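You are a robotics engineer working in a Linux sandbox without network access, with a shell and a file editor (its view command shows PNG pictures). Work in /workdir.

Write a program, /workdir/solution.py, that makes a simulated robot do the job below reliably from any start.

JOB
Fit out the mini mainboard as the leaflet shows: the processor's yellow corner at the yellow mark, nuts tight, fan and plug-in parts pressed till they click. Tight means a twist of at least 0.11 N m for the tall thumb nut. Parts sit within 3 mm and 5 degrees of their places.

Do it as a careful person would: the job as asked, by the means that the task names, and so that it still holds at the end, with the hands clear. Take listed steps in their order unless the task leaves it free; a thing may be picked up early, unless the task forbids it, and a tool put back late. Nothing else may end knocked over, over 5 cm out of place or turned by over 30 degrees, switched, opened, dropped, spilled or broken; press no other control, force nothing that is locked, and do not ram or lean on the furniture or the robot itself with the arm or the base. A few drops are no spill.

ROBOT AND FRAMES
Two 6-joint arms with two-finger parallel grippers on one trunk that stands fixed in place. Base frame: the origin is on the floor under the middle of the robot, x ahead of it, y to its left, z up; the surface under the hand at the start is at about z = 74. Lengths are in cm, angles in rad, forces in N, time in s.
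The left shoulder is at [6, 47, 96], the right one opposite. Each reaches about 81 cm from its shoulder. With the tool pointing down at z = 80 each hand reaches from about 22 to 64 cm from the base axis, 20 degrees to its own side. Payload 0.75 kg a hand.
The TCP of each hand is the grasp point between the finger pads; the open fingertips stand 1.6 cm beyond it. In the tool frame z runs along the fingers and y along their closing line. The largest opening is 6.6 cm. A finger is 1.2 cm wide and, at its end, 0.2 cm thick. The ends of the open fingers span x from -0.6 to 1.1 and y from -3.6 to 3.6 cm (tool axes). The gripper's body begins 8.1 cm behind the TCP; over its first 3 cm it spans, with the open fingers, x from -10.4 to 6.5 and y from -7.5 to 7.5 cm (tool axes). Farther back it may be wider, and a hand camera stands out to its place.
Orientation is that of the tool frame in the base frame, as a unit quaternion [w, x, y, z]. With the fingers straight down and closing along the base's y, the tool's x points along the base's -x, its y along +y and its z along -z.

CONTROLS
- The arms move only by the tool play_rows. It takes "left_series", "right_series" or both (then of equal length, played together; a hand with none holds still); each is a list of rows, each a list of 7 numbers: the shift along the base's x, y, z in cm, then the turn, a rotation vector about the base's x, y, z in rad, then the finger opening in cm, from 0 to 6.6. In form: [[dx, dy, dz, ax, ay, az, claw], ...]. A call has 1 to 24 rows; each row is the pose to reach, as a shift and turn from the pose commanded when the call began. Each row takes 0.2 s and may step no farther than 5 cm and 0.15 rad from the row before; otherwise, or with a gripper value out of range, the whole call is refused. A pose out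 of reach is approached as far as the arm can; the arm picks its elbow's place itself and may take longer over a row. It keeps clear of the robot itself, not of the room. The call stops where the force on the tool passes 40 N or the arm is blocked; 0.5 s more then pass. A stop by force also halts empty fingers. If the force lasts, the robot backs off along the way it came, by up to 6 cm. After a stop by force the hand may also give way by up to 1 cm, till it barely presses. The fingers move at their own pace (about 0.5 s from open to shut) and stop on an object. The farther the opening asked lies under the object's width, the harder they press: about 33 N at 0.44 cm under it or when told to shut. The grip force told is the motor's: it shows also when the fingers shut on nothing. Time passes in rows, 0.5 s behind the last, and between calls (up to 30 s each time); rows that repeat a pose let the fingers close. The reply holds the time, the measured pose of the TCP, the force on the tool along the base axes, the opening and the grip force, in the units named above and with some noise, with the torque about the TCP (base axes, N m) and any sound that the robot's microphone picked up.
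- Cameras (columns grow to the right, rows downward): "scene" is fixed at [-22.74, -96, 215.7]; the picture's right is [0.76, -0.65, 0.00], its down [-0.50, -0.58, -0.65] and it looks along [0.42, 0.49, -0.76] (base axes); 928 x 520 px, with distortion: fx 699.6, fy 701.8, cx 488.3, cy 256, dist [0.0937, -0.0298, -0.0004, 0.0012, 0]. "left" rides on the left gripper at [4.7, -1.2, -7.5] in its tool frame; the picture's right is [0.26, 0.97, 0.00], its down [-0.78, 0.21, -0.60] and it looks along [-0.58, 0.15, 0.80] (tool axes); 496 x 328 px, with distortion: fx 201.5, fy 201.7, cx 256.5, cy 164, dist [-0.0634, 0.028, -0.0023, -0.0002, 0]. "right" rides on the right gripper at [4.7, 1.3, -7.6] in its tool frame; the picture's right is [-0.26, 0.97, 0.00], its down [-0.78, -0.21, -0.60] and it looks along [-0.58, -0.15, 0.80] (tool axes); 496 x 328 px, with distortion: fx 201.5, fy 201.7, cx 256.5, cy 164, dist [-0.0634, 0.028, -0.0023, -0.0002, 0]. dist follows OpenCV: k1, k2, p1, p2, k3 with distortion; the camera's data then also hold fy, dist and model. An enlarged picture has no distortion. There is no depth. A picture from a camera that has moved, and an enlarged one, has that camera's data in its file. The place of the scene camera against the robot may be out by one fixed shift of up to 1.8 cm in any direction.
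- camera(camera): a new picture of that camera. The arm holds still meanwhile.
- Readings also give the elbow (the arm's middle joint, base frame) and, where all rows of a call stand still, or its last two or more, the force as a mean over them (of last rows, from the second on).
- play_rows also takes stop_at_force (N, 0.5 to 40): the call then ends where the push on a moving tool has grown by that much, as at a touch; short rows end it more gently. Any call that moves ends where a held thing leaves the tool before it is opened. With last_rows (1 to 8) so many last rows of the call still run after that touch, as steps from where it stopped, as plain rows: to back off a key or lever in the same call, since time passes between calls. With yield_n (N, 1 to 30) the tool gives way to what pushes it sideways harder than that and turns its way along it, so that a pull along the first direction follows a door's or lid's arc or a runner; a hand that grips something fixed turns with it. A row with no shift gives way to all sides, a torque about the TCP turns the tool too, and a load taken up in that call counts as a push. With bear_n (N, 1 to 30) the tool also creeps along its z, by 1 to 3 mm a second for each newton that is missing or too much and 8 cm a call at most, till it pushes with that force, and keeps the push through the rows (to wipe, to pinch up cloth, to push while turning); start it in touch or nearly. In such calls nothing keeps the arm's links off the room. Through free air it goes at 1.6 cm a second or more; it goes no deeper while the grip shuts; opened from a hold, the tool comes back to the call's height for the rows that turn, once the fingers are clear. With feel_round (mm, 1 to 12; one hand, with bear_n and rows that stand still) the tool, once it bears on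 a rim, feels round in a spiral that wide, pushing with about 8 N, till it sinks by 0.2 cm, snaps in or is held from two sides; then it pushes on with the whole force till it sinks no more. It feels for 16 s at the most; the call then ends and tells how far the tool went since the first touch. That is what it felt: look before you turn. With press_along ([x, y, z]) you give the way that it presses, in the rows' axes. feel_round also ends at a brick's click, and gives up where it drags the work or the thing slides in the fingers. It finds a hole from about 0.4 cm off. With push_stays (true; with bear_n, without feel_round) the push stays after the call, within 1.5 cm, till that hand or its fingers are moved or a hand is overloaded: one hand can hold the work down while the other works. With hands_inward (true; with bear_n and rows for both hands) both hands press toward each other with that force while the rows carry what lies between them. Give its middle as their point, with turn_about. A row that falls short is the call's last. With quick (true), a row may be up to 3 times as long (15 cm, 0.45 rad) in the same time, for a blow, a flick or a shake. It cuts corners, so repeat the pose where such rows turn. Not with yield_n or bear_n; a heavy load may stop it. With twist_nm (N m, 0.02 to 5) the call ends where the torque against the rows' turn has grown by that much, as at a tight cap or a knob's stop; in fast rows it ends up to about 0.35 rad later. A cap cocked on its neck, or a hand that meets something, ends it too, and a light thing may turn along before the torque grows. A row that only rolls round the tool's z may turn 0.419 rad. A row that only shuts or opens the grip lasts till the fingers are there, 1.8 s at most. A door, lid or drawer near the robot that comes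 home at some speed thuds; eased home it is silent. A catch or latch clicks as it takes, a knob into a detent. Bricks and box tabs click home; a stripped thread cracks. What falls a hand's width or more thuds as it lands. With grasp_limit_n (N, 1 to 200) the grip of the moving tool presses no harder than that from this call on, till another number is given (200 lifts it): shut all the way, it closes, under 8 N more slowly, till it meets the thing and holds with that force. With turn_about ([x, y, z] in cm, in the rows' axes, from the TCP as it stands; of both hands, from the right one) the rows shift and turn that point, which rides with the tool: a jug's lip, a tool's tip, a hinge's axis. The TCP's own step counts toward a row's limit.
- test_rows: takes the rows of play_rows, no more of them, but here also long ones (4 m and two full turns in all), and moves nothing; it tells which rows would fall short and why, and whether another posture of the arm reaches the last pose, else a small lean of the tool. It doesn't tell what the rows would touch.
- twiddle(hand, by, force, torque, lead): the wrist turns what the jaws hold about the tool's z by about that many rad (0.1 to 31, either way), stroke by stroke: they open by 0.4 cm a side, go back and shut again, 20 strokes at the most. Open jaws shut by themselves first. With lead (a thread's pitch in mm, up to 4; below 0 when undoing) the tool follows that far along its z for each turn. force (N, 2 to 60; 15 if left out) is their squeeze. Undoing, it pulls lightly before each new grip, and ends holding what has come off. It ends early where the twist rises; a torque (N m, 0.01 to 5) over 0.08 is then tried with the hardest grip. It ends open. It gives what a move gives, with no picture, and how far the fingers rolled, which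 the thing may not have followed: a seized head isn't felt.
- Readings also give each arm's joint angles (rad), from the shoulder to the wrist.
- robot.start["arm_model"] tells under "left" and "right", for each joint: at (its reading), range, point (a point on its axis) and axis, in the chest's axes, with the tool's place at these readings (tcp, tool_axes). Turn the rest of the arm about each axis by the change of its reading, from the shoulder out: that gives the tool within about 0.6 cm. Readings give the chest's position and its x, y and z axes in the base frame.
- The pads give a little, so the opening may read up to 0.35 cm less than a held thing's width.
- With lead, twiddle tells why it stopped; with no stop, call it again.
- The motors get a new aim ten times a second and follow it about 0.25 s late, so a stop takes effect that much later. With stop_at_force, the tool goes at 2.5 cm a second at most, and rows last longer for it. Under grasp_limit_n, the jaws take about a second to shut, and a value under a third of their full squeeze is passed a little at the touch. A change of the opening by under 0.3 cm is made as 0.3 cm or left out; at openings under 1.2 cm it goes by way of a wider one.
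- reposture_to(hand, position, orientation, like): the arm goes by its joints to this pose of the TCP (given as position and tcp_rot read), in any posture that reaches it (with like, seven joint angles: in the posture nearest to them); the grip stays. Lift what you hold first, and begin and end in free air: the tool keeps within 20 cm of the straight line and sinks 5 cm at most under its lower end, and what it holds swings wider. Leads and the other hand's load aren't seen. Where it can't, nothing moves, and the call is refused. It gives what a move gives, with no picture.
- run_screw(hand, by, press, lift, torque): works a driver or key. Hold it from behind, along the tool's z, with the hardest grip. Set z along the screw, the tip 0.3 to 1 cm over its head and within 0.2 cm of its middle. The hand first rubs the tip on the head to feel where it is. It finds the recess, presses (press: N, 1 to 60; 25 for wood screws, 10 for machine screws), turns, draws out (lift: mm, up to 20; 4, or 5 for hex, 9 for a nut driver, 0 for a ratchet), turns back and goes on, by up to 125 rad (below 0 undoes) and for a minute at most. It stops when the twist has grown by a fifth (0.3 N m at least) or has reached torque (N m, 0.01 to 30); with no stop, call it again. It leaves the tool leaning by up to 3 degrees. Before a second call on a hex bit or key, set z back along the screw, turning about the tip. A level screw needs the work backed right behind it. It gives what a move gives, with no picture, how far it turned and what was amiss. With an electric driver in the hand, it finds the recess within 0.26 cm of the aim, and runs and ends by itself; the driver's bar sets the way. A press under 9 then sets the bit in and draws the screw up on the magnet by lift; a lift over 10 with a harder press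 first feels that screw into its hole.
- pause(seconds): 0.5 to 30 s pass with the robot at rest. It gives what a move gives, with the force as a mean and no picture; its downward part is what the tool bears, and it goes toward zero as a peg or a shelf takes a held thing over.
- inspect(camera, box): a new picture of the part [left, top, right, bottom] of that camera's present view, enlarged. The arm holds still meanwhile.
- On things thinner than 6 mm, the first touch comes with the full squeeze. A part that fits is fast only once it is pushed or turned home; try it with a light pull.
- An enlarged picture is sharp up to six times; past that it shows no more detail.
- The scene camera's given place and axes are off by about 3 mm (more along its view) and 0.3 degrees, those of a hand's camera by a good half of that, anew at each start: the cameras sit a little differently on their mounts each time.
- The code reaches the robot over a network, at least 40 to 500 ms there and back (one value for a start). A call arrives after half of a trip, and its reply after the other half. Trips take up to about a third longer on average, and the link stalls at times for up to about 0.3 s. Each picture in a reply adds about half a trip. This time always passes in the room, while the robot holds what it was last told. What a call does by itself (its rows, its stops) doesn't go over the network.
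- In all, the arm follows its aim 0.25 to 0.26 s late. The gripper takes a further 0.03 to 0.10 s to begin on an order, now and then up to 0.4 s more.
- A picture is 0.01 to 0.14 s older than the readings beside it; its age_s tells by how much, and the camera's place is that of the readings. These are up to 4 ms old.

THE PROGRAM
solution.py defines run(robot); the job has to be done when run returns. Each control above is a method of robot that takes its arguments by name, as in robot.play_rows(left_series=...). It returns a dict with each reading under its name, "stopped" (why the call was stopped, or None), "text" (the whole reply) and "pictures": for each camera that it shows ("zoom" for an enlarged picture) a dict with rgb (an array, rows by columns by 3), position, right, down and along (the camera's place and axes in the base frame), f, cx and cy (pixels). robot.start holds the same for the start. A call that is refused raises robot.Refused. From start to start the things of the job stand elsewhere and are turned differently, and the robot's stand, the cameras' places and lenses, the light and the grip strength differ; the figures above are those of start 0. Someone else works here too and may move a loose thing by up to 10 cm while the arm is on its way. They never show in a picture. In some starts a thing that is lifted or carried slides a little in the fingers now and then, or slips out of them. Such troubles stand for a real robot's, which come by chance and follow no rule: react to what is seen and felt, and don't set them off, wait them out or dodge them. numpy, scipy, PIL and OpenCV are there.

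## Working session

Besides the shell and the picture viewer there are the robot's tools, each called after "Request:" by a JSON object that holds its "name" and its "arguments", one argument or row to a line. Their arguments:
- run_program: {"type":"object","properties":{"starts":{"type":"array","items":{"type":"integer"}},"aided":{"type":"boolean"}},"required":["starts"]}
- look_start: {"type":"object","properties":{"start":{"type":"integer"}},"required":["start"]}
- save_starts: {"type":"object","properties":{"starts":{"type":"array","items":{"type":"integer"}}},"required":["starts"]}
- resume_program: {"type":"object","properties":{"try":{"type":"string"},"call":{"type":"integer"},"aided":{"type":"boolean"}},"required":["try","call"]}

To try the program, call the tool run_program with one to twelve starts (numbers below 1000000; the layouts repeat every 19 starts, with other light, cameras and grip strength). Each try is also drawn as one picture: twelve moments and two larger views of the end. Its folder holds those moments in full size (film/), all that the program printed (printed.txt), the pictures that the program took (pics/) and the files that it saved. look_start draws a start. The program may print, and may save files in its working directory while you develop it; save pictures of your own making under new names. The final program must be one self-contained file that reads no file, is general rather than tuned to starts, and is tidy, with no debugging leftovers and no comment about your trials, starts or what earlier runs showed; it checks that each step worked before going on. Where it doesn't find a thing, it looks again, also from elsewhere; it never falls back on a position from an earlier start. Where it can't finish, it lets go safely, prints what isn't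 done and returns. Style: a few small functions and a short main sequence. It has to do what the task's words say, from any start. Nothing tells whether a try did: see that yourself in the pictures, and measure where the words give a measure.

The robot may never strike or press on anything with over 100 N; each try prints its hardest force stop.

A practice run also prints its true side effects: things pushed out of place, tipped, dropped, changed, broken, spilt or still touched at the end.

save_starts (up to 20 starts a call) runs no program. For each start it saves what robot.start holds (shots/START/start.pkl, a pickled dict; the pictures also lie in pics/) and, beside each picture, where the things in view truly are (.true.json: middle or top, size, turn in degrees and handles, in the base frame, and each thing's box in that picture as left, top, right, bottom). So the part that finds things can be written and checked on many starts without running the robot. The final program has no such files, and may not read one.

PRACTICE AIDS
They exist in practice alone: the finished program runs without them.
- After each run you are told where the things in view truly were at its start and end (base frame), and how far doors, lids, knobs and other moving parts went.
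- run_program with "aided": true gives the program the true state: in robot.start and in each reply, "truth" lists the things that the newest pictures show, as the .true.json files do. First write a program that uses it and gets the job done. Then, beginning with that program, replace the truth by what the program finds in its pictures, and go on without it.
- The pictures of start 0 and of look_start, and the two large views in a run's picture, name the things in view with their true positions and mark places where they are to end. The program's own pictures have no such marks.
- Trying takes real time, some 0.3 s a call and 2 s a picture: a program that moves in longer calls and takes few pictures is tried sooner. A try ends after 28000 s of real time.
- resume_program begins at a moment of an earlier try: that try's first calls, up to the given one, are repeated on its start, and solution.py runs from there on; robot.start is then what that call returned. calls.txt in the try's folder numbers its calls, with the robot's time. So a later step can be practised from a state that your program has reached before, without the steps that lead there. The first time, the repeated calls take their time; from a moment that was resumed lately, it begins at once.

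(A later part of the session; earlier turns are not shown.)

```bash
cd /workdir; cat p5.py
```

```text
exec(open('/workdir/ed.py').read())
# ---- vision
sub('2', '''def search(score, J,''', '''def best(tries):
    return max(tries, key=lambda attempt: attempt[1])


def fit_about(solids, start, spread, views, scene, shifts):
    """Fits a thing from where it is thought to be and, if that finds too few of its edges, from shifted places too."""
    first = fit(solids, start, spread, views, scene, 5)
    others = [fit(solids, shifted(start, by), spread, views, scene, 5) for by in shifts if first[1] < .7]
    return best([first, *(other for other in others if other[1] > first[1] + .05)])


def search(score, J,''')
sub('2', '''            best = np.arange(len(J)), weight.argmax(1)
            weight, miss = weight[best] * trust, miss[best]''', '''            chosen = np.arange(len(J)), weight.argmax(1)
            weight, miss = weight[chosen] * trust, miss[chosen]''')
sub('2', "(worth[best] > 0.25)", "(worth[chosen] > 0.25)")
import re
for k in ('5','6'):
    f=glob.glob(f'/workdir/src/{k}_*')[0]; s=open(f).read(); open(f,'w').write(s.replace("max(tries, key=lambda t: t[1])","best(tries)").replace("max(share for _, share in tries)","best(tries)[1]"))
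# ---- shapes
sub('3', "box(-7.2, 1.2, 1.04, 1.64, z, 1.74, plastic, BLACK)", "box(-7.2, 1.2, 1.04, 1.64, z, 1.85, plastic, BLACK)")
sub('3', "box(0, 0, .07, 6.65, 0, .68, (1., .8, .4))]", "box(0, 0, .07, 6.65, 0, .68, (1., .8, .4), (.4, .34, .12))]")
sub('3', "BENCH = (", "PLATFORM_EDGE, PLATFORM_TOP = 19.5, 84.5  # of the robot's own body, with the distance that the arms keep from it\nBENCH = (")
sub('9c', "('radio', (-7.2, 1.2), 1.5)", "('radio', (-7.2, 1.2), 1.6)")
# ---- hand
sub('4', "def send(self, aims, quick=False):", "def send(self, aims, quick=False, **options):")
sub('4', "tolist()}, quick=quick))", "tolist()}, quick=quick, **options))")
sub('4', '''    def grip(self, opening):
        if min(opening, OPEN) != self.opening:
            self.opening = float(min(opening, OPEN))
            self.send([self.aim] * 3)''', '''    def grip(self, opening, squeeze=FULL_SQUEEZE):
        if min(opening, OPEN) != self.opening:
            self.opening = float(min(opening, OPEN))
            self.send([self.aim] * 3, grasp_limit_n=squeeze)''')
sub('4', "OPEN = 6.6", "OPEN, FULL_SQUEEZE = 6.6, 200")
# ---- world
sub('7', "        self.board = self.table = None\n", "        self.board = self.watched = self.table = pose()  # `watched` is the board as the idle hand sees it\n")
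sub('7', '''def register(world, hand, views, start=None):
    """The board's pose as these views from one place show it, and the share of its edges found."""
    board = levelled(world.board, TABLE) if start is None else start
    doubt = spread_about(board, hand.pose, *((.4, .015) if start is None else (.1, .006)))
    return fit(BOARD, board, doubt, views, [(BENCH[0], board), *world.parts(board)], 5 if start is None else 3)
''', '''def register(world, seer, views, board, shift=0., slide=0.):
    """The board's pose as views from one place show it, if the camera may be off by `shift` and the board by `slide`."""
    doubt = np.hstack([spread_about(board, seer.pose, shift, shift / 25), slide * np.diag([1, 1, 0, 0, 0, .08])[:, [0, 1, 5]]])
    return fit(BOARD, board, doubt[:, doubt.any(0)], views, [(BENCH[0], board), *world.parts(board)], 4 + (shift > .3))
''')
sub('7', "board, share = register(world, hand, new)", "board, share = register(world, hand, new, levelled(world.board, TABLE), .4, .2)")
sub('7', '''        if share > .38:
''', '''        if share > .38 and (share > .6 or np.abs(apply(inv(world.board), T[:3, 3])[:2]).max() > 9):
''')
# ---- plan
sub('8', '''    return np.where(within, np.maximum(q[0, :, 1] - .8, 0) * .5 + .05 * q[0, :, 3] ** 2 + .01 * q[0, :, 5] ** 2, np.inf)
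''', '''    stretch = np.interp(q[0, :, 1] + max(hand.offsets[1], 0), (.8, 1.05, 1.25), (0, .12, 1))
    cost = np.where(within, stretch + .05 * q[0, :, 3] ** 2 + .01 * q[0, :, 5] ** 2, np.inf)
    near, outer = within & (poses[:, 0, 3] < 42), corners([*GRIPPER, *finger_shape(3)[2:]])
    for T in poses[near], forward(hand.side, q[0, near]):
        points = outer @ T[:, :3, :3].transpose(0, 2, 1) + T[:, None, :3, 3]
        cost[near] += np.maximum(np.minimum(PLATFORM_EDGE - points[..., 0], PLATFORM_TOP - points[..., 2]).max(1) + .5, 0)
    return cost
''')
sub('8', "(spots - [30, 0, TABLE]) * (1.5, 1, 0)", "(spots - [33, 0, TABLE]) * (1.5, 1, 0)")
sub('8', '''        best = remoteness.argmin()
        chosen += list(places[best, clear[best]])
        remoteness[np.linalg.norm(spots - spots[best], axis=1) < 6] = np.inf''', '''        nearest = remoteness.argmin()
        chosen += list(places[nearest, clear[nearest]])
        remoteness[np.linalg.norm(spots - spots[nearest], axis=1) < 6] = np.inf''')
sub('8', '''        cost += np.random.default_rng(self.world.setbacks).uniform(0, .15 * self.world.setbacks, cost.shape[::2])[:, None]
''', '''        cost += self.whim(cost.shape[::2])[:, None]
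''')
sub('8', '''    def take(self, thing):''', '''    def whim(self, shape):
        """Extra costs that make the choice a different one after each setback."""
        return np.random.default_rng(self.world.setbacks).uniform(0, .15 * self.world.setbacks, shape)

    def take(self, thing):''')
sub('8', '''    def put(self, hand):
        """Whether the held part can go to its seat now, and the pose in which it is best let go."""''', '''    def put(self, hand, anew):
        """Whether the held part is to go to its seat now, and the pose in which it is best let go."""''')
sub('8', '''+ self.after_place[:, None]
        if np.isinf(cost.min()):
            return''', '''+ self.after_place[:, None]
        cost[1:] += self.whim((len(cost) - 1, 1)) - 9 * anew
        if np.isinf(cost.min()):
            return''')
sub('8', '''    relief, best = Relief(world.scene(step)), (-np.inf, None, None)''', '''    relief, tries = Relief(world.scene(step)), []''')
sub('8', '''            if max(lengths) > 3 and worth > best[0]:
                best = worth, hand, np.roll(tools, -np.argmax(lengths), 0)[:max(lengths) + 1]
    if best[1] is None:
        raise Setback("the nut can't be turned")
    return best[1:]''', '''            if max(lengths) > 3:
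                tries.append(((hand, np.roll(tools, -np.argmax(lengths), 0)[:max(lengths) + 1]), worth))
    if not tries:
        raise Setback("the nut can't be turned")
    return best(tries)[0]''')
# ---- moves
sub('9_', '''def approach(world, hand, T):
    """Brings one hand to a pose over the board and the other to where it can watch."""''', '''def sight(world, seer, hand, points):
    """A view of the points from either hand, that knows what the working hand and its load hide."""
    view = seer.look(points)
    if seer is not hand:
        view.covers += [(finger_shape(hand.width, .1, None), hand.pose), (GRIPPER, hand.pose)]
    if hand.held:
        view.covers += [(hidden(hand.held.solids, .15), hand.pose @ hand.held.T)]
    return view


def watch(world, hand, board, shift):
    """Finds the board in a view from the idle hand. Gives the view."""
    watcher = world.other(hand)
    view = sight(world, watcher, hand, corners(BOARD[:1], board))
    world.watched, share = register(world, watcher, [view], board, shift, .3)
    if share < .48:
        world.board_lost = True
        raise Setback("the board isn't where it was")
    return view


def follow_board(world, hand):
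    """Follows the board, which slides when it is worked on, with the idle hand's camera. Gives the view."""
    before = world.watched
    view = watch(world, hand, before, 0)
    world.board = world.board @ inv(before) @ world.watched
    return view


def approach(world, hand, T):
    """Brings one hand to a pose over the board and the other to where it can watch, and finds the board with both."""''')
sub('9_', '''        travel(world, watcher, post)
''', '''        travel(world, watcher, post)
    watch(world, hand, levelled(world.board, TABLE), .4)
    board, share = register(world, hand, [sight(world, hand, hand, corners(BOARD[:1], world.watched))], world.watched, .25)
    world.board = board if share > .5 else world.watched
''')
sub('9_', "    board, share = register(world, hand, views)\n", "    board, share = register(world, hand, views, levelled(world.board, TABLE), .4, .2)\n")
sub('9_', "    T, share = fit(thing.solids, thing.T, doubt_of(thing.kind, thing.T, .5, .4), views, world.scene(thing), 5)\n",
  "    T, share = fit_about(thing.solids, thing.T, doubt_of(thing.kind, thing.T, .5, .4), views, world.scene(thing), around(0, 1))\n")
sub('9_', '''        in_tool = inv(hand.pose) @ T
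        hand.grip(0)
''', '''        hand.grip(0)
''')
sub('9_', '''    world.loose.remove(thing)
    hand.held''', '''    world.loose.remove(thing)
    in_tool = inv(hand.pose) @ T
    hand.held''')
sub('9_', '''    hand.go(shifted(hand.pose, Z * 4), .8)
    return hand
''', '''    hand.go(shifted(hand.pose, Z * 4), .8)
    return hand
''')
s=open('/workdir/src/9_moves.py').read(); a=s.index('def fit_held'); b=s.index('def let_go')
open('/workdir/src/9_moves.py','w').write(s[:a]+'''def fit_held(world, hand, views, carried=False):
    """Corrects the pose of the held part, which may tilt between the fingers, or slide far on its way. Tells if it was seen."""
    thing, T, along = hand.held, hand.pose @ hand.held.T, unit(np.cross(hand.pose[:3, 1], Z))
    reach = min(np.ptp(corners(thing.solids, T) @ along) / 2, 3.6)
    slides = [-.6 * Z, *(way * by * along for by in np.arange(.6, reach + .1, .6) for way in (-1, 1))]
    doubt = spread_about(T, hand.pose @ pose(Z * 1.2), (.22, .06, .22), (.015, .07, .02))
    T, share = fit_about(thing.solids, T, doubt, views, [(BENCH[0], world.board), *world.scene()], slides * carried)
    if share > .33:
        thing.T = inv(hand.pose) @ T
    return share > .33


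'''+s[b:])
sub('9_', '''hand.pose @ hand.held.T))])
    T = place @ inv(hand.held.T)
    hand.settle(shifted(T, Z * 1), .15)
''', '''hand.pose @ hand.held.T))], True)
    T = place @ inv(hand.held.T)
    if np.abs(hand.settle(shifted(T, Z * 1), .15)).max() > .5:
        raise Setback(f"the {hand.held.kind} didn't get down to the bench")
''')
# ---- seat
s=open('/workdir/src/9b_seat.py').read(); b=s.index('def inspect')
open('/workdir/src/9b_seat.py','w').write('''def close_views(world, hand, solids, seat):
    """Close views of a part, held or on its seat, from both hands. They are set by the board, in the working hand's frame."""
    watcher, wide = world.other(hand), follow_board(world, hand)
    frame = corners(hidden(solids, .4), world.board @ seat)
    if hand.held:
        frame = np.vstack([frame, corners(hidden(solids, .3), hand.pose @ hand.held.T)])
    own, side = sight(world, hand, hand, frame), sight(world, watcher, hand, apply(world.watched @ inv(world.board), frame))
    board, share = register(world, hand, [sight(world, hand, hand, corners(BOARD[:1], world.board)), own], world.board, .12)
    world.board = board if share > .45 else world.board
    side.T = world.board @ inv(register(world, watcher, [wide, side], world.watched, .12)[0]) @ side.T
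    for view in (own, side) if hand.held else ():
        view.covers.pop()
    return [own, side]


def misplacement(solids, seat, T):
    """How far a part's foot stands aside of its seat, and how far above or below their places its corners are at most."""
    points = corners(solids)
    d = apply(inv(seat) @ T, points) - points
    return np.linalg.norm(d[points[:, 2] < .01, :2], axis=1).max(), np.abs(d[:, 2]).max()


'''+s[b:])
sub('9b', "aside > .17 or", "aside > .22 or")
sub('9b', "min(np.abs(corners(hand.held.solids)[:, :2]).max() * .6, 2.5)", "min(np.abs(corners(hand.held.solids)[:, :2]).max(), 3)")
sub('9b', '''    hand.settle(above, .15)
''', '''    if np.abs(hand.settle(above, .15)).max() > .5:
        raise Setback(f"the {hand.held.kind} didn't get to its place over the seat")
''')
s=open('/workdir/src/9b_seat.py').read(); a=s.index('def tuck'); b=s.index('def click_in')
open('/workdir/src/9b_seat.py','w').write(s[:a]+'''def tuck(hand, goal, part, short):
    """Sets the far end of a memory module into its slot and slides it to the slot's end. Pressed, the rest tips down."""
    way = np.sign(goal[:3, 1] @ outward(hand, goal @ inv(hand.held.T)))
    toe = pose(Y * way * 6.65)

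    def slanted(along, height):
        return goal @ toe @ pose((0, way * along, height), -X * way * .055) @ inv(toe)

    peck(hand, slanted(-.45, 0), part, short, toe)
    hand.go(slanted(.25, .26) @ inv(hand.held.T), .12)
    for force in (6, 9):
        hand.push(3 * way * goal[:3, 1] - force * Z)


def sunk_in(world, hand, seat, part):
    """Takes a part that seems to have entered farther in, and tells whether it truly is in."""
    if part.free:
        hand.wanted = hand.q
        hand.go(shifted(world.board @ seat @ inv(hand.held.T), Z * part.free), .3)
        miss = (hand.pose @ hand.held.T - world.board @ seat)[:3, 3]
        return miss[2] < (part.free + part.inside) / 2 and np.hypot(*miss[:2]) < .5
    hand.push(-Z * (10 if part.clicks else 5))
    hand.push(-Z * 3)
    seen = fit_held(world, hand, close_views(world, hand, hand.held.solids, seat))
    aside, lift = misplacement(hand.held.solids, world.board @ seat, hand.pose @ hand.held.T)
    return seen and aside < .16 and lift < part.inside + .03


def line_up(world, hand, seat, height, carried):
    """Holds the part over its seat and measures how it lies in the fingers, once more if that has changed much."""
    for _ in range(3):
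        before = hand.held.T
        hand.go(shifted(world.board @ seat @ inv(before), Z * height), 1)
        seen = fit_held(world, hand, close_views(world, hand, hand.held.solids, seat), carried)
        if seen and np.linalg.norm((hand.held.T - before)[:3, 3]) < .5:
            break
        carried = True


def shortfall(attempt):
    return .07 + CHANCE.normal() * min(.02 * attempt, .05)


def insert(world, hand, step, place):
    """Feels the held part into its seat and lets it go there."""
    part, thing, long = PARTS[step.kind], hand.held, step.kind == 'memory'
    seat = step.T @ min(turns(part.fold), key=lambda twin: angle(world.board @ step.T @ twin, place))
    approach(world, hand, shifted(world.board @ seat @ inv(thing.T), Z * (part.rim + 6)))
    hand.heard = False
    for attempt in range(6 if long else 12):
        if attempt % 3 == 0 or long:
            line_up(world, hand, seat, part.rim + 1.1, attempt == 0)
        else:
            follow_board(world, hand)
        goal = shifted(world.board @ seat, CHANCE.normal(size=3) * (1, 1, 0) * min(.01 * attempt, .05))
        miss = (tuck if long else peck)(hand, goal, part, shortfall(attempt))
        if (long or miss[2] < part.inside + .05 * (not part.free)) and sunk_in(world, hand, seat, part):
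            let_go(hand)
            world.mounted.append(step)
            step.fast = hand.heard
            return inspect(world, hand, step, part.rest / 2)
    raise Setback(f"the {step.kind} didn't go in")


'''+s[b:])
sub('9b', '''    hand.grip(0)
    check_board(world, hand)
''', '''    hand.grip(0)
''')
s=open('/workdir/src/9b_seat.py').read(); a=s.index('def stroke')
open('/workdir/src/9b_seat.py','w').write(s[:a]+'''def stroke(hand, poses, squeeze):
    """Grips the nut, turns it through the poses, lets go and turns back. Gives the twist at the end of the turn."""
    path, slack = list(hand.joints(poses)), .2 if squeeze == FULL_SQUEEZE else .3
    if np.linalg.norm(hand.pose[:3, 3] - poses[0, :3, 3]) > slack:
        hand.settle(poses[0], slack * .65)
    hand.grip(0, squeeze)
    if hand.width < 1.6:
        raise Setback("the nut wasn't gripped")
    hand.play([*path[1:-1:2], path[-1]], quick=True)
    twist = abs(hand.reply[hand.side + '_torque'][2])
    hand.grip(NUT_OPENING)
    hand.play([*path[-2:0:-2], path[0]], quick=True)
    return twist


def screw(world, hand, step, tools, height, turn, squeeze):
    """Turns a nut by so many rad, stroke by stroke. Gives the last twist and the nut's height as it is seen afterwards."""
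    sweep = (len(tools) - 1) * 2 * np.pi / 48
    hand.settle(shifted(world.board @ step.T @ tools[0], Z * (height + 1.4)), .15)
    for count in range(int(np.ceil(turn / sweep))):
        if count % (1 if squeeze == FULL_SQUEEZE else 4) == 0 < count:
            follow_board(world, hand)
        height = max(height - sweep * PITCH / 2 / np.pi, 0)
        twist = stroke(hand, shifted(world.board @ step.T @ tools, Z * height), squeeze)
        step.fast = True
    hand.go(shifted(world.board @ step.T @ tools[0], Z * 3))
    return twist, max(inspect(world, hand, step, height), 0)


def gentle():
    return 13


def tighten(world, step):
    """Runs a nut down with a light grip, which can't drag the board. Then turns it with the hardest one till the fingers slide."""
    hand, tools = best_stroke(world, step)
    approach(world, hand, shifted(world.board @ step.T @ tools[0], Z * 3))
    hand.grip(NUT_OPENING)
    height, squeeze, spare = max(inspect(world, hand, step, .3), 0), gentle(), 0
    for _ in range(9):
        due, before = height / PITCH * 2 * np.pi, height
        if height < .07:
            squeeze = FULL_SQUEEZE
        turn = min(due + 4, 22)
        twist, height = screw(world, hand, step, tools, height, turn, squeeze)
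        if squeeze == FULL_SQUEEZE:
            spare = max(spare + turn - due * (not spare), 0)
            if height < .12 and spare > (3 if twist > .125 else 11):
                return
        elif turn > due or before - height < .06:
            squeeze = FULL_SQUEEZE
    raise Setback("the nut didn't go down")
''')
sub('9c', '''        hand = hand or fetch(world, step)
        at_seat, place = Route(world, step).put(hand)''', '''        stale = bool(hand) and world.setbacks > 1
        hand = hand or fetch(world, step)
        at_seat, place = Route(world, step).put(hand, stale)''')
```

```bash
cd /workdir; sed -i '1a import glob' p5.py; python3 p5.py; grep -n "check_board\|sight_board\|register(\|best\b" src/*
```

```text
src/2_vision.py:175:def best(tries):
src/2_vision.py:183:    return best([first, *(other for other in others if other[1] > first[1] + .05)])
src/5_find.py:152:    """Fits a thing in the views from the place that shows most of it, and if that fails, from the next best."""
src/5_find.py:161:    return best(tries)
src/5_find.py:185:        if heat.max() < .05 or best(tries)[1] > .75:
src/5_find.py:194:    return best(tries)
src/5_find.py:216:    return best(tries)[0]
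src/6_calibrate.py:50:    """Tries the board, with the parts on it, in every turn at the greenest place of a view, and then about the best try."""
src/6_calibrate.py:59:            T = best(tries)[0]
src/6_calibrate.py:61:        if best(tries)[1] > .7:
src/6_calibrate.py:63:    return best(tries)
src/7_world.py:32:def register(world, seer, views, board, shift=0., slide=0.):
src/7_world.py:45:        board, share = register(world, hand, new, levelled(world.board, TABLE), .4, .2)
src/8_plan.py:136:        """The cost, the hand, the tool's pose in the part's frame and the hold of the best grasp on a loose part."""
src/8_plan.py:147:        """Whether the held part is to go to its seat now, and the pose in which it is best let go."""
src/8_plan.py:188:    return best(tries)[0]
src/9_moves.py:42:    world.watched, share = register(world, watcher, [view], board, shift, .3)
src/9_moves.py:67:    board, share = register(world, hand, [sight(world, hand, hand, corners(BOARD[:1], world.watched))], world.watched, .25)
src/9_moves.py:90:    board, share = register(world, hand, views, levelled(world.board, TABLE), .4, .2)
src/9b_seat.py:8:    board, share = register(world, hand, [sight(world, hand, hand, corners(BOARD[:1], world.board)), own], world.board, .12)
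src/9b_seat.py:10:    side.T = world.board @ inv(register(world, watcher, [wide, side], world.watched, .12)[0]) @ side.T
```

```bash
cd /workdir; cat devrun.py; cat build.py
```

```text
import traceback as _tb
RESUME = None
STOP_AFTER = None
ONLY = None
MINUTES = 80
ATTEMPTS = 4
RANDOM = True
class D: robot = None; fits = []; plays = []; depth = 0; file = None; world = None; notes = []
def log(*a):
    if D.file is None: D.file = open('log.txt', 'w')
    t = next((l[3].get('time') for l in D.robot.log[::-1] if l[3].get('time') is not None), 0) if D.robot else 0
    print(f'[{D.robot.n} {t:.0f}s]', ' ' * D.depth + ' '.join(map(str, a)), file=D.file, flush=True)
def brief(o):
    if isinstance(o, Thing): return o.kind
    if isinstance(o, Hand): return o.side
    if isinstance(o, (World, Part, View, Route)): return ''
    if isinstance(o, np.ndarray):
        if o.shape == (4, 4): return f'<{o[0,3]:.2f} {o[1,3]:.2f} {o[2,3]:.2f} y{np.degrees(np.arctan2(o[1,0],o[0,0])):.0f} t{np.degrees(np.arccos(min(abs(o[2,2]),1))):.0f}>'
        return str(o.round(3).tolist()) if o.size < 8 else f'arr{o.shape}'
    if isinstance(o, (tuple, list)): return '(' + ' '.join(filter(None, map(brief, o))) + ')' if len(o) < 7 else ''
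    if isinstance(o, (float, np.floating)): return f'{o:.3f}'
    if isinstance(o, Solid): return ''
    return str(o)
def _wrap(name, owner=None, entry=False):
    f = getattr(owner, name) if owner else globals()[name]
    def g(*a, **k):
        args = ' '.join(filter(None, map(brief, a)))
        if entry: log(name, args); D.depth += 1
        try: r = f(*a, **k)
        except Exception as e:
            if not getattr(e, 'told', 0): log('!!', name, type(e).__name__, e); e.told = 1
            raise
        finally: D.depth -= entry
        if not entry: log(name, args, '->', brief(r))
        elif r is not None: log(' =', name, brief(r))
        return r
    setattr(owner, name, g) if owner else globals().__setitem__(name, g)
for _n in 'calibrate survey hover fetch lay_down insert click_in tighten withdraw relocate review inspect finish sunk_in'.split(): _wrap(_n, entry=True)
for _n in 'fit_mount locate_board peck tuck misplacement yellowness best_press let_go travel'.split(): _wrap(_n)
for _n in 'settle',: _wrap(_n, Hand)
for _n in 'put',: _wrap(_n, Route)
_fit, _snap, _play, _push, _grip, _stroke, _persist, _run, _stock = fit, Hand.snap, Hand.play, Hand.push, Hand.grip, stroke, persist, run, take_stock
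def _meta(v): return dict(number=v.number, T=v.T.copy(), covers=list(v.covers), f=v.f, centre=v.centre, mean=v.rgb.mean((0, 1)), shape=getattr(v, 'shape', None))
def fit(solids, start, spread, views, scene=(), rounds=4):
    T, share = _fit(solids, start, spread, views, scene, rounds)
    f = _sys._getframe(1); names = []
    while f: names.append(f.f_code.co_name); f = f.f_back
    names = [n for n in names if n not in ('g', '<listcomp>', '<genexpr>')]
    if 'take_stock' not in names and 'board_in' not in names and 'find' not in names:
        kind = next((k for k, s in SHAPES.items() if s is solids), '?')
        D.fits.append(dict(n=D.robot.n, who=names[:3], kind=kind, solids=solids, start=start, spread=spread, views=[_meta(v) for v in views], scene=list(scene), rounds=rounds, T=T, share=share))
        d = offset(start, T); move = middle(solids, T) - middle(solids, start) if solids else d[:3]
        log(f'fit#{len(D.fits)-1}', names[0], kind, [v.number for v in views], f'share {share:.2f} moved', move.round(2).tolist(), np.degrees(d[3:]).round(1).tolist())
    return T, share
def _snap2(s, *a):
    v = _snap(s, *a); v.number = D.robot.n; return v
def _play2(s, path, quick=False):
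    q0, trim = s.q, s.trim; _play(s, path, quick)
    D.plays.append(dict(n=D.robot.n, side=s.side, q0=q0, path=np.array(path[-6:]), trim=trim, aim=inverse(s.side, s.aim), q=s.q, held=s.held and s.held.kind, who=_sys._getframe(1).f_code.co_name))
def _force(s): return np.round(s.reply.get(s.side + '_mean force', s.reply[s.side + '_force']), 1).tolist()
def _push2(s, force):
    T = s.pose; _push(s, force); log('push', brief(force), 'moved', (s.pose - T)[:3, 3].round(2).tolist(), 'read', _force(s), 'HEARD' * s.heard)
def _grip2(s, opening):
    new = opening != s.opening; _grip(s, opening)
    if new and not D.quiet: log('grip', s.side, round(opening, 2), '->', s.width, s.reply[s.side + '_grasp_force'])
D.quiet = False
def stroke(hand, poses):
    n = len(D.robot.log); D.quiet = True
    try: return _stroke(hand, poses)
    finally:
        D.quiet = False; s = hand.side
        log('stroke', len(poses), [(l[3][s + '_width'], l[3][s + '_torque'][2], l[3][s + '_position'][2]) for l in D.robot.log[n:]], 'end miss', (hand.pose - poses[0])[:3, 3].round(2).tolist())
def take_stock(world, views):
    _stock(world, views); log('stock', ' '.join(f'{t.kind}{brief(t.T)}' for t in world.loose))
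def persist(world, task, *a):
    D.world = world; dump(world, f'ck{D.robot.n}.pkl'); log('======', task.__name__, *map(brief, a), 'cpu', round(_time.process_time()), _time.strftime('%H:%M:%S'))
    if STOP_AFTER and a and a[0].kind == STOP_AFTER: return False
    if ONLY and a and a[0].kind not in ONLY: return True
    def limited(world, *a):
        if world.setbacks >= ATTEMPTS and a: raise GiveUp()
        return task(world, *a)
    try: return _persist(world, limited, *a)
    except GiveUp:
        log('GAVE UP', a[0].kind); D.notes.append(a[0].kind); _persist(world, finish)
        return a[0].kind not in ('processor', 'spacer', 'cooler') or skip_stack(world)
class GiveUp(Exception): pass
def skip_stack(world):
    world.due[1:] = [s for s in world.due[1:] if s.kind not in ('cooler', 'nut', 'fan')]; return True
if RANDOM:
    _dice = np.random.default_rng()
    def shortfall(attempt): return _dice.uniform(0, .22)
D.t0 = _time.time()
Hand.snap, Hand.play, Hand.push, Hand.grip = _snap2, _play2, _push2, _grip2
def _call_hook(name, r):
    if _time.time() - D.t0 > MINUTES * 60: raise TimeoutError('dev budget')
    e = extra(r) if name != 'inspect' else ''
    if 'heard' in e or r.get('stopped'): log('**', _re.sub(r'(left|right) joints allow[^|]*\|? ?', '', e))
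def run(robot):
    global World, prepare
    D.robot = robot = Proxy(robot); robot.hook = _call_hook
    try:
        if RESUME:
            import glob
            robot.n = int(_re.search(r'ck(\d+)', RESUME)[1]); world = undump(RESUME, robot)
            while world.due and persist(world, fit_part, world.due[0]): world.due.pop(0)
            persist(world, finish); print('due', [s.kind for s in world.due])
        else: _run(robot)
    except Exception:
        log(_tb.format_exc()[-1500:]); print(_tb.format_exc()[-200:])
    finally:
        log('END cpu', round(_time.process_time())); print('gave up', D.notes, 'calls', robot.n, 'min', round((_time.time() - D.t0) / 60)); dump(dict(fits=D.fits, plays=D.plays, log=robot.log, world=D.world), 'rec.pkl')
import sys,glob
parts=[open(f).read() for f in sorted(glob.glob('/workdir/src/[0-9]*.py'))]
core=''.join(p.rstrip('\n')+'\n\n\n' for p in parts).rstrip('\n')+'\n'
open('/workdir/core.py','w').write(core)
extra=''.join('\n\n'+open(f).read() for f in (['/workdir/devkit.py']+sys.argv[1:] if sys.argv[1:] else []))
open('/workdir/solution.py','w').write(core+extra)
```

```bash
cd /workdir; cat src/4_hand.py src/7_world.py src/8_plan.py
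```

```text
SHOULDERS = {'left': np.array([6, 47, 96.]), 'right': np.array([6, -47, 96.])}
UPPER_ARM, FOREARM, WRIST = np.array([5.955, 0, 30]), 30, 19.98
STIFFNESS = np.array([200, 200, 235, 45, 105, 25])  # N m / rad
OPEN, FULL_SQUEEZE = 6.6, 200


def forward(side, q):
    """Tool poses for one or many sets of six joint angles."""
    R = spin(Z, q[..., 0]) @ spin(Y, q[..., 1])
    elbow = SHOULDERS[side] + R @ UPPER_ARM
    R = R @ spin(Y, q[..., 2] - np.pi / 2)
    T = np.zeros(q.shape[:-1] + (4, 4)) + np.eye(4)
    T[..., :3, :3] = R @ spin(X, q[..., 3]) @ spin(Y, q[..., 4]) @ spin(X, q[..., 5]) @ spin(Y, np.pi / 2)
    T[..., :3, 3] = elbow + FOREARM * R[..., 0] + WRIST * T[..., :3, 2]
    return T


def inverse(side, T):
    """Joint angles for one or many tool poses."""
    x, y, z = (T[..., :3, 3] - WRIST * T[..., :3, 2] - SHOULDERS[side]).T
    out, upper, crook = np.hypot(x, y), np.linalg.norm(UPPER_ARM), np.arctan2(UPPER_ARM[0], UPPER_ARM[2])
    bend = np.arccos(np.clip((out ** 2 + z ** 2 - upper ** 2 - FOREARM ** 2) / (2 * upper * FOREARM), -1, 1))
    swing = np.arctan2(y, x)
    lift = np.arctan2(out, z) - np.arctan2(FOREARM * np.sin(bend), upper + FOREARM * np.cos(bend)) - crook
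    M = spin(Y, np.pi / 2 - lift - bend - crook) @ spin(Z, -swing) @ T[..., :3, :3] @ spin(Y, -np.pi / 2)
    return np.stack([swing, lift, bend + crook, np.arctan2(M[..., 1, 0], -M[..., 2, 0]),
                     np.arccos(np.clip(M[..., 0, 0], -1, 1)), np.arctan2(M[..., 0, 1], M[..., 0, 2])], -1)


def lag(q, way):
    """How far the soft joints rest behind their command, after moving in the given directions."""
    load, lean = np.sin(q[1] + .196), np.cos(q[1] + q[2] + q[4] - np.pi / 2)
    return (way * np.array([5, 6.3 + 10.4 * load, 8, 3, 1.7, 5]) - (0, 7.1 + 19.6 * load, 10, 0, 6 * lean, 0)) / 1000


def upright(at, yaw=0., lean=0.):
    """A tool pose that points down and leans towards the direction `yaw`."""
    return pose(at, spin(Z, yaw) @ spin(Y, np.pi - lean))


def camera_pose(picture):
    axes = np.array([picture['right'], picture['down'], picture['along']]).T
    return pose(picture['position'], Rotation.from_matrix(axes).as_matrix())


class Hand:
    """One arm with its gripper and camera. Poses are true ones; `offsets` leads from the motors' readings to them."""

    def __init__(self, robot, side):
        self.robot, self.side, self.sign = robot, side, np.sign(SHOULDERS[side][1])
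        self.offsets, self.trim, self.white = np.zeros(6), np.zeros(6), np.full(3, 150.)
        self.opening, self.held, self.heard = OPEN, None, False
        self.note(robot.start)
        self.lens = robot.start['pictures'][side]
        self.given_mount = self.mount = inv(self.read) @ camera_pose(self.lens)
        self.aim, self.wanted = self.read, self.q
        self.home = upright([27, 38 * self.sign, 102], 0, .2)

    def note(self, reply):
        w, x, y, z = reply[self.side + '_tcp_rot']
        self.read = pose(reply[self.side + '_position'], Rotation.from_quat([x, y, z, w]).as_matrix())
        self.q, self.width, self.reply = inverse(self.side, self.read), reply[self.side + '_width'], reply
        self.heard |= any('heard' in line and ('snap' in line or 'click' in line) for line in reply['text'].split('\n'))

    def true(self, q):
        return forward(self.side, q + self.offsets)

    def joints(self, T):
        return inverse(self.side, T) - self.offsets

    def bearing(self, point):
        return np.arctan2(*(point - SHOULDERS[self.side])[1::-1])

    @property
    def pose(self):
        return self.true(self.q)

    def send(self, aims, quick=False, **options):
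        """Commands the poses one after the other, with rows between them where they lie too far apart."""
        steps = []
        for old, new in zip([self.aim, *aims], aims):
            d = offset(old, new)
            n = int(max(np.linalg.norm(d[:3]) / 4.7, np.linalg.norm(d[3:]) / (.4 if quick else .145))) + 1
            steps += [nudged(old, d * k / n) for k in range(1, n + 1)]
        for first in range(0, len(steps), 24):
            rows = [[*(T[:3, 3] - self.aim[:3, 3]), *Rotation.from_matrix(T[:3, :3] @ self.aim[:3, :3].T).as_rotvec(),
                     self.opening] for T in steps[first:first + 24]]
            self.note(self.robot.play_rows(**{self.side + '_series': np.round(rows, 5).tolist()}, quick=quick, **options))
            self.aim = steps[first:first + 24][-1]
            if self.reply['stopped']:
                self.aim, self.wanted = self.read, self.q
                raise Setback(f"the {self.side} arm was stopped: {self.reply['stopped']}")

    def play(self, path, quick=False):
        """Follows joint angles, one set a row, and makes up for the joints' lag."""
        behind, self.wanted = [self.q, self.q, *path], path[-1]
        self.send([forward(self.side, q + self.trim + lag(q, np.clip((q - old) / .003, -1, 1)))
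                   for q, old in zip(path, behind)], quick)

    def go(self, T, step=2.):
        """Moves the tool along a straight line."""
        start = self.true(self.wanted)
        d = offset(start, T)
        n = int(max(np.linalg.norm(d[:3]) / step, np.linalg.norm(d[3:]) / .09)) + 1
        self.play([self.joints(nudged(start, d * k / n)) for k in range(1, n + 1)])

    def settle(self, T, tolerance):
        """Comes down on a pose, again if need be, till the sticking joints rest there. Gives the remaining miss."""
        for again in range(5):
            if again:
                self.trim = np.clip(self.trim + .5 * (self.wanted - self.q), -.025, .025)
                self.go(shifted(T, .8 * Z))
            self.go(T, .5)
            miss = self.pose[:3, 3] - T[:3, 3]
            if np.abs(miss).max() < tolerance:
                break
        return miss

    def push(self, force):
        """Commands the joints just so far past their rest that the tool presses with this force."""
        levers = (self.true(self.q + np.eye(6) * 1e-5) - self.pose)[:, :3, 3] * 1e3
        aim = forward(self.side, self.q + lag(self.q, 0) + levers @ force / STIFFNESS)
        self.send([nudged(self.aim, offset(self.aim, aim) / 2), aim, aim])
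        self.wanted = self.q

    def swing(self, T):
        """Lets the robot move the arm by its joints; afterwards the commanded pose is known exactly."""
        q = self.joints(T)
        aim = forward(self.side, q + lag(q, np.sign(q - self.q)))
        x, y, z, w = Rotation.from_matrix(aim[:3, :3]).as_quat()
        like = np.insert(q * ((-1, 1, 1, -1, 1, -1) if self.side == 'left' else 1), 2, 0)
        self.note(self.robot.reposture_to(hand=self.side, position=aim[:3, 3].tolist(), orientation=[w, x, y, z],
                                          like=like.tolist()))
        self.aim, self.wanted = aim, q

    def grip(self, opening, squeeze=FULL_SQUEEZE):
        if min(opening, OPEN) != self.opening:
            self.opening = float(min(opening, OPEN))
            self.send([self.aim] * 3, grasp_limit_n=squeeze)

    def look(self, points):
        """A view from the hand's camera, enlarged to frame the given points."""
        size = np.array(self.lens['rgb'].shape[1::-1])
        p = apply(inv(self.pose @ self.mount), points)
        p = np.clip(p[:, :2] / np.maximum(p[:, 2:], .1), -1.3, 1.3)
        square = (p ** 2).sum(1, keepdims=True)
        p = p * (1 + self.lens['dist'][0] * square + self.lens['dist'][1] * square ** 2)
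        p = p * self.lens['f'] + (self.lens['cx'], self.lens['cy'])
        span = np.clip((np.ptp(p, axis=0) / size).max() * 1.1, 1 / 6, 1)
        return self.snap(np.clip((p.min(0) + p.max(0)) / 2 / size - span / 2, 0, 1 - span), span)

    def snap(self, corner=(0, 0), span=1.):
        """A view of a part of the camera's field, given in fractions of it."""
        size = np.array(self.lens['rgb'].shape[1::-1])
        frame = [int(v) for v in (*size * corner, *size * np.add(corner, span))]
        picture = self.robot.inspect(camera=self.side, box=frame)['pictures']['zoom']
        self.q = inverse(self.side, camera_pose(picture) @ inv(self.given_mount))
        view = View(picture, self.pose @ self.mount, self.white)
        view.covers = [(finger_shape(self.width, .08, None), self.pose)]
        return view
TILES = [((0, 0), 1), ((0, 0), .4), ((.3, 0), .4), ((.6, 0), .4)]


class Thing:
    """A part or a rack. `T` is its pose on the bench, or in the tool while it is held, or on the board once it is there."""

    def __init__(self, kind, T):
        self.kind, self.solids, self.T = kind, SHAPES[kind], T
        self.width, self.hold, self.origin, self.fast = 0, None, None, False


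class World:
    """What is known about the bench."""

    def __init__(self, robot):
        self.hands = [Hand(robot, side) for side in SHOULDERS]
        self.board = self.watched = self.table = pose()  # `watched` is the board as the idle hand sees it
        self.fixed, self.loose, self.mounted, self.due = [], [], [], []
        self.board_lost, self.thing_lost, self.setbacks = False, True, 0

    def other(self, hand):
        return self.hands[hand is self.hands[0]]

    def parts(self, board, but=None):
        return [(thing.solids, board @ thing.T) for thing in self.mounted if thing is not but]

    def scene(self, but=None):
        return [*self.fixed, (BOARD, self.board), *self.parts(self.board, but),
                *((thing.solids, thing.T) for thing in self.loose if thing is not but)]


def register(world, seer, views, board, shift=0., slide=0.):
    """The board's pose as views from one place show it, if the camera may be off by `shift` and the board by `slide`."""
    doubt = np.hstack([spread_about(board, seer.pose, shift, shift / 25), slide * np.diag([1, 1, 0, 0, 0, .08])[:, [0, 1, 5]]])
    return fit(BOARD, board, doubt[:, doubt.any(0)], views, [(BENCH[0], board), *world.parts(board)], 4 + (shift > .3))


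def overlook(world, hand, aside):
    """Views of one hand's half of the bench. Those that show the board are set right by it."""
    views = []
    hand.grip(1.2)
    for number in range(len(OUTLOOKS)):
        travel(world, hand, outlook(hand, number, aside))
        new = [hand.snap(*tile) for tile in TILES]
        board, share = register(world, hand, new, levelled(world.board, TABLE), .4, .2)
        for view in new if share > .6 else ():
            right = levelled(world.board, TABLE) @ inv(board)
            view.T, view.covers = right @ view.T, [(solids, right @ T) for solids, T in view.covers]
        views += new
    travel(world, hand, hand.home)
    return views


def furnish(world, views):
    """Finds the bench's edges and the leaflet on its stand."""
    world.table = find_table(views[::len(TILES)])
    leaflet = world.table @ pose(X * 30.2)
    for doubt, some in (((1.5, 2.5, 0, 0, 0, .03), views[::len(TILES)]), ((.5, .5, 0, 0, 0, .01), views)):
        leaflet, _ = fit(SHAPES['leaflet'], leaflet, np.array(doubt), some, [BENCH], 5)
    world.fixed = [([box(TABLE_DEPTH / 2, 0, TABLE_DEPTH / 2 - 1.2, TABLE_HALF - 1.2, -2, -.3, (1, 1, 1))], world.table),
                   ([box(TABLE_DEPTH + 3, 0, 3, 90, 0, 80)], world.table), (hidden(SHAPES['leaflet'], .4), leaflet)]


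def take_stock(world, views):
    """Finds the racks and all parts that aren't on the board yet."""
    before, world.loose = world.loose, []
    backdrops = [Backdrop(view, world.scene()) for view in views]
    area = apply(world.table, grid(np.arange(0, TABLE_DEPTH, CELL), np.arange(-TABLE_HALF, TABLE_HALF, CELL), [0])[:, :, 0])
    kinds = [step.kind for step in world.due if step not in world.mounted] + ['memory rack', 'peg rack', 'stand']
    for kind in sorted(kinds, key=list(LIES).index):
        hints = [thing.T for thing in before if thing.kind == kind]
        hints += [thing.T @ hint for thing in world.loose for hint in HINTS.get((thing.kind, kind), ())]
        T, share = find(backdrops, kind, area, world.scene(), hints)
        if share > .38 and (share > .6 or np.abs(apply(inv(world.board), T[:3, 3])[:2]).max() > 9):
            world.loose.append(Thing(kind, T))
            for backdrop in backdrops:
                backdrop.add([(SHAPES[kind], T)])


def survey(world):
    aside = CHANCE.uniform(-2, 2, 3) * bool(world.fixed)
    views = [view for hand in world.hands for view in overlook(world, hand, aside)]
    if not world.fixed:
        furnish(world, views)
    take_stock(world, views)
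    world.thing_lost = False
Hold = namedtuple('Hold', 'frame width half_across half_high leans cost rough', defaults=(0, False))
Part = namedtuple('Part', 'fold holds rim inside free rest clicks')
LEANS, ALL_ROUND = np.linspace(-.96, .96, 13), np.linspace(-np.pi, np.pi, 40, endpoint=False)


def hold(yaw, width, low, high, half_across=9., leans=LEANS, along=0):
    """A band on two opposite faces of a part within which the fingertips may lie."""
    frame = pose(turn=Z * yaw) @ pose((along, 0, (low + high) / 2))
    return Hold(frame, width, half_across, (high - low) / 2, leans, .15 * abs(along))


def square_holds(width, low, high):
    return [hold(0, width, low, high), hold(np.pi / 2, width, low, high)]


SKEW_HOLDS = [Hold(pose((along, 0, .8), X * .26), 2.38, 9, .3, LEANS, 1, True) for along in (-2, 0, 2)]  # for more reach
PARTS = {  # heights over the seat: a miss lands at `rim`, a hit gets below `inside`, is let go at `free` and stays below `rest`
    'processor': Part(1, square_holds(3.16, .28, .58), .19, .1, 0, .04, False),
    'heat sink': Part(2, square_holds(2.6, .55, 1.69), .25, .19, 0, .17, True),
    'drive': Part(2, [hold(0, 2.2, .55, 1.2, along=along) for along in (0, 2)] + SKEW_HOLDS, .25, .19, 0, .17, True),
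    'radio': Part(2, [hold(0, 2.8, .35, .6), hold(np.pi / 2, 1.6, .35, .6)], .25, .19, 0, .17, True),
    'spacer': Part(24, [hold(0, 1.23, .3, 1.2, .55, ALL_ROUND)], 2.6, 2.3, 1.5, .1, False),
    'cooler': Part(2, square_holds(5.48, 1.7, 2.79), 1.4, 1.1, .2, .1, False),
    'nut': Part(24, [hold(0, 1.97, 1.95, 3.45, .7, ALL_ROUND), Hold(pose(Z * 1.65, X * np.pi / 2), 3.3, .55, .5, [0])],
                1.24, 1.05, .65, .8, False),
    'fan': Part(4, [hold(0, 5, .45, 1.2)], .23, .18, 0, .17, True),
    'memory': Part(2, [hold(np.pi / 2, .68, 1.9, 3.2, along=along) for along in (0, 2, 4)], .51, .41, 0, .37, True)}
PLAY = .9  # how much wider than a part the fingers open
NUT_OPENING, PITCH = 3.1, .07


def grasp(hold, lean, flip=0):
    """The tool's pose in a part's frame, with the fingertips as deep in the hold as they may go."""
    c, s = abs(np.cos(lean)) + 1e-9, abs(np.sin(lean)) + 1e-9
    depth = min((hold.half_across - c / 2) / s, (hold.half_high - s / 2) / c)
    return hold.frame @ upright((0, 0, 0), 0, lean) @ pose(Z * (depth - TIP), Z * flip) @ inv(FINGERS)


def gripper_points(opening):
    """Points on the gripper in the tool frame, each with the number of the margin that it should keep."""
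    depths = TIP - np.array([0, .4, .9, 1.5, 2.2, 3, 4, 5.1, 6, 6.8])
    half, inner, outer = (np.interp(-depths, -FINGER_LEVELS[:, 0], FINGER_LEVELS[:, k]) for k in (1, 2, 3))
    fingers = [np.c_[u * half, side * (y + opening / 2), depths]
               for u in np.linspace(-1, 1, 5) for y in (inner, outer) for side in (-1, 1)]
    body = [grid(*(np.linspace(a, b, int((b - a) / 2.6) + 2) for a, b in zip(*solid.corners[[0, -1]]))).reshape(-1, 3)
            for solid in GRIPPER]
    points = np.vstack([apply(FINGERS, np.vstack(fingers)), *body])
    return points, 1 + (points[:, 2] < -1) + (points[:, 2] < -5.5)


def strain(hand, poses):
    """How awkward each tool pose is for the arm; infinite where it is out of reach."""
    q = np.array([hand.joints(shifted(poses, Z * up)) for up in (0, 5)])
    within = ((q > (-2.5, -1.5, .35, -2.4, .25, -2.9)) & (q < (2.5, 1.19, 2.9, 2.4, 2.05, 2.9))).all((0, 2))
    stretch = np.interp(q[0, :, 1] + max(hand.offsets[1], 0), (.8, 1.05, 1.25), (0, .12, 1))
    cost = np.where(within, stretch + .05 * q[0, :, 3] ** 2 + .01 * q[0, :, 5] ** 2, np.inf)
    near, outer = within & (poses[:, 0, 3] < 42), corners([*GRIPPER, *finger_shape(3)[2:]])
    for T in poses[near], forward(hand.side, q[0, near]):
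        points = outer @ T[:, :3, :3].transpose(0, 2, 1) + T[:, None, :3, 3]
        cost[near] += np.maximum(np.minimum(PLATFORM_EDGE - points[..., 0], PLATFORM_TOP - points[..., 2]).max(1) + .5, 0)
    return cost


def crowding(relief, poses, opening):
    """How near the gripper comes to things in each tool pose; infinite where it would be well within them."""
    points, margins = gripper_points(opening)
    within, near = relief.depth(poses, points, 0), relief.depth(poses, points, margins)
    return np.where(within < 1, np.clip(near, 0, 1) + 8 * np.maximum(within, 0), np.inf)


def tilt(poses):
    return np.arccos(np.clip(-poses[..., 2, 2], -1, 1))


def costs(hands, relief, poses, opening, care):
    """The cost of each tool pose for each hand. `care` weighs a leaning tool."""
    total = np.full((len(hands), len(poses)), np.inf)
    some = np.flatnonzero((tilt(poses) < 1) & (np.abs(poses[:, 2, 1]) < .4))
    total[:, some] = [strain(hand, poses[some]) for hand in hands]
    some = np.flatnonzero(np.isfinite(total).any(0))
    total[:, some] += care[some] * tilt(poses[some]) ** 2 + 4 * poses[some, 2, 1] ** 2 + crowding(relief, poses[some], opening)
    return total


def free_places(world, relief, step):
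    """Poses on clear spots of the bench in which a part can be put down to be taken anew. Memory would fall over."""
    solids, fold = step.solids, PARTS[step.kind].fold
    rests = np.array([*turns(24 // fold, fold) @ resting(solids), *turns(12)[:12 * (fold > 4)] @ resting(solids, SIDE)])
    radius = np.linalg.norm(corners(solids, rests[-1])[:, :2], axis=1).max()
    spots = apply(world.table, grid(np.arange(radius + 2, 32, 1.5), np.arange(-42, 42, 1.5), [0]).reshape(-1, 3))
    places = np.array([shifted(rests, spot) for spot in spots])
    clear = relief.depth(places.reshape(-1, 4, 4), cloud(solids, .4), 3).reshape(len(spots), -1) < 1.45
    remoteness = np.linalg.norm((spots - [33, 0, TABLE]) * (1.5, 1, 0), axis=1) - 12 * clear.mean(1) + 999 * ~clear.any(1)
    chosen = []
    for _ in range(10 * (step.kind != 'memory')):
        nearest = remoteness.argmin()
        chosen += list(places[nearest, clear[nearest]])
        remoteness[np.linalg.norm(spots - spots[nearest], axis=1) < 6] = np.inf
    return chosen


class Route:
    """The cheapest way to bring a part to its seat: by one grasp, or by several with stops on the bench between them."""
    STOP = .7

    def __init__(self, world, step):
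        self.world, part = world, PARTS[step.kind]
        self.relief, self.twins = Relief(world.scene()), turns(part.fold)
        self.grasps = [(np.array([grasp(hold, lean, flip) for lean in hold.leans for flip in (0, np.pi)]), hold)
                       for hold in part.holds]
        seat = shifted(levelled(world.board, TABLE) @ step.T, Z * part.free)
        self.places = np.array([seat, *free_places(world, self.relief, step)])
        self.is_seat = np.arange(len(self.places)) == 0
        cost = self.rate(self.relief, self.places, self.grasps, self.is_seat).min(2)
        self.after_place = np.where(self.is_seat, 0, np.inf)
        for _ in range(4):
            self.after_grasp = (cost + self.after_place[:, None]).min(1)
            self.after_place[1:] = (cost + self.after_grasp[:, None]).min((0, 2))[1:] + self.STOP

    def rate(self, relief, places, grasps, is_seat):
        """Costs by hand, place, twin of the part's pose there, and grasp."""
        rated = []
        for poses, hold in grasps:
            tools = places[:, None, None] @ self.twins[:, None] @ poses
            seated = np.repeat(is_seat, tools[0].size // 16)
            cost = costs(self.world.hands, relief, tools.reshape(-1, 4, 4), hold.width + PLAY, 1 + seated) + hold.cost
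            cost[:, seated & hold.rough] = np.inf
            rated.append(cost.reshape(-1, *tools.shape[:3]))
        return np.concatenate(rated, -1)

    def whim(self, shape):
        """Extra costs that make the choice a different one after each setback."""
        return np.random.default_rng(self.world.setbacks).uniform(0, .15 * self.world.setbacks, shape)

    def take(self, thing):
        """The cost, the hand, the tool's pose in the part's frame and the hold of the best grasp on a loose part."""
        relief = Relief(self.world.scene(thing), min(TABLE, corners(thing.solids, thing.T)[:, 2].min()))
        tools = self.twins[:, None] @ np.concatenate([poses for poses, _ in self.grasps])
        cost = self.rate(relief, thing.T[None], self.grasps, [False])[:, 0] + self.after_grasp[:, None]
        cost += [.1 * np.minimum(angle(hand.pose, thing.T @ tools) * 8, 2) for hand in self.world.hands]
        cost += self.whim(cost.shape[::2])[:, None]
        hand, twin, number = np.unravel_index(cost.argmin(), cost.shape)
        holds = [hold for poses, hold in self.grasps for _ in poses]
        return cost.min(), self.world.hands[hand], tools[twin, number], holds[number]

    def put(self, hand, anew):
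        """Whether the held part is to go to its seat now, and the pose in which it is best let go."""
        cost = self.rate(self.relief, self.places, [(inv(hand.held.T)[None], hand.held.hold)], self.is_seat)
        cost = cost[self.world.hands.index(hand), ..., 0] + self.after_place[:, None]
        cost[1:] += self.whim((len(cost) - 1, 1)) - 9 * anew
        if np.isinf(cost.min()):
            return False, hand.held.origin
        place, twin = np.unravel_index(cost.argmin(), cost.shape)
        return place == 0, self.places[place] @ self.twins[twin]


def best_press(world, step):
    """The hand and the tool's pose, in the part's frame, with which the shut fingers press on the middle of its top."""
    tools, top = [], corners(step.solids)[:, 2].max()
    for yaw in np.arange(8) * np.pi / 4 if step.kind != 'memory' else (-np.pi / 2, np.pi / 2):
        for lean in LEANS[1:-1]:
            T = upright((0, 0, 0), yaw, lean)
            tools.append(shifted(T, Z * top - apply(T, np.array([.5 * np.sign(round(lean, 2)), 0, TIP]))) @ inv(FINGERS))
    poses = world.board @ step.T @ np.array(tools)
    cost = costs(world.hands, Relief(world.scene(step)), poses, 0, np.full(len(poses), 2))
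    cost += [.1 * angle(hand.pose, poses) for hand in world.hands]
    hand, number = np.unravel_index(cost.argmin(), cost.shape)
    if np.isinf(cost.min()):
        raise Setback(f"the {step.kind} can't be pressed")
    return world.hands[hand], tools[number]


def best_stroke(world, step):
    """The hand and the row of tool poses, in the nut's frame, that turn it farthest with the least lean."""
    relief, tries = Relief(world.scene(step)), []
    for lean in np.linspace(-.8, .8, 17):
        tools = turns(48)[::-1] @ grasp(hold(0, 0, 2.45, 3.3), lean)
        poses = world.board @ step.T @ tools
        for hand, cost in zip(world.hands, costs(world.hands, relief, poses, NUT_OPENING, np.zeros(len(poses)))):
            q = hand.joints(poses)
            smooth = (cost < .9) & (np.roll(cost, -1) < .9) & (np.abs(np.roll(q, -1, 0) - q).max(1) < .35)
            lengths = [np.argmin([*np.roll(smooth, -first), False]) for first in range(len(poses))]
            worth = min(max(lengths), 22) / 22 - abs(lean) - .05 * (lean < 0) - .3 * cost[np.argmax(lengths)]
            if max(lengths) > 3:
                tries.append(((hand, np.roll(tools, -np.argmax(lengths), 0)[:max(lengths) + 1]), worth))
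    if not tries:
        raise Setback("the nut can't be turned")
    return best(tries)[0]
```

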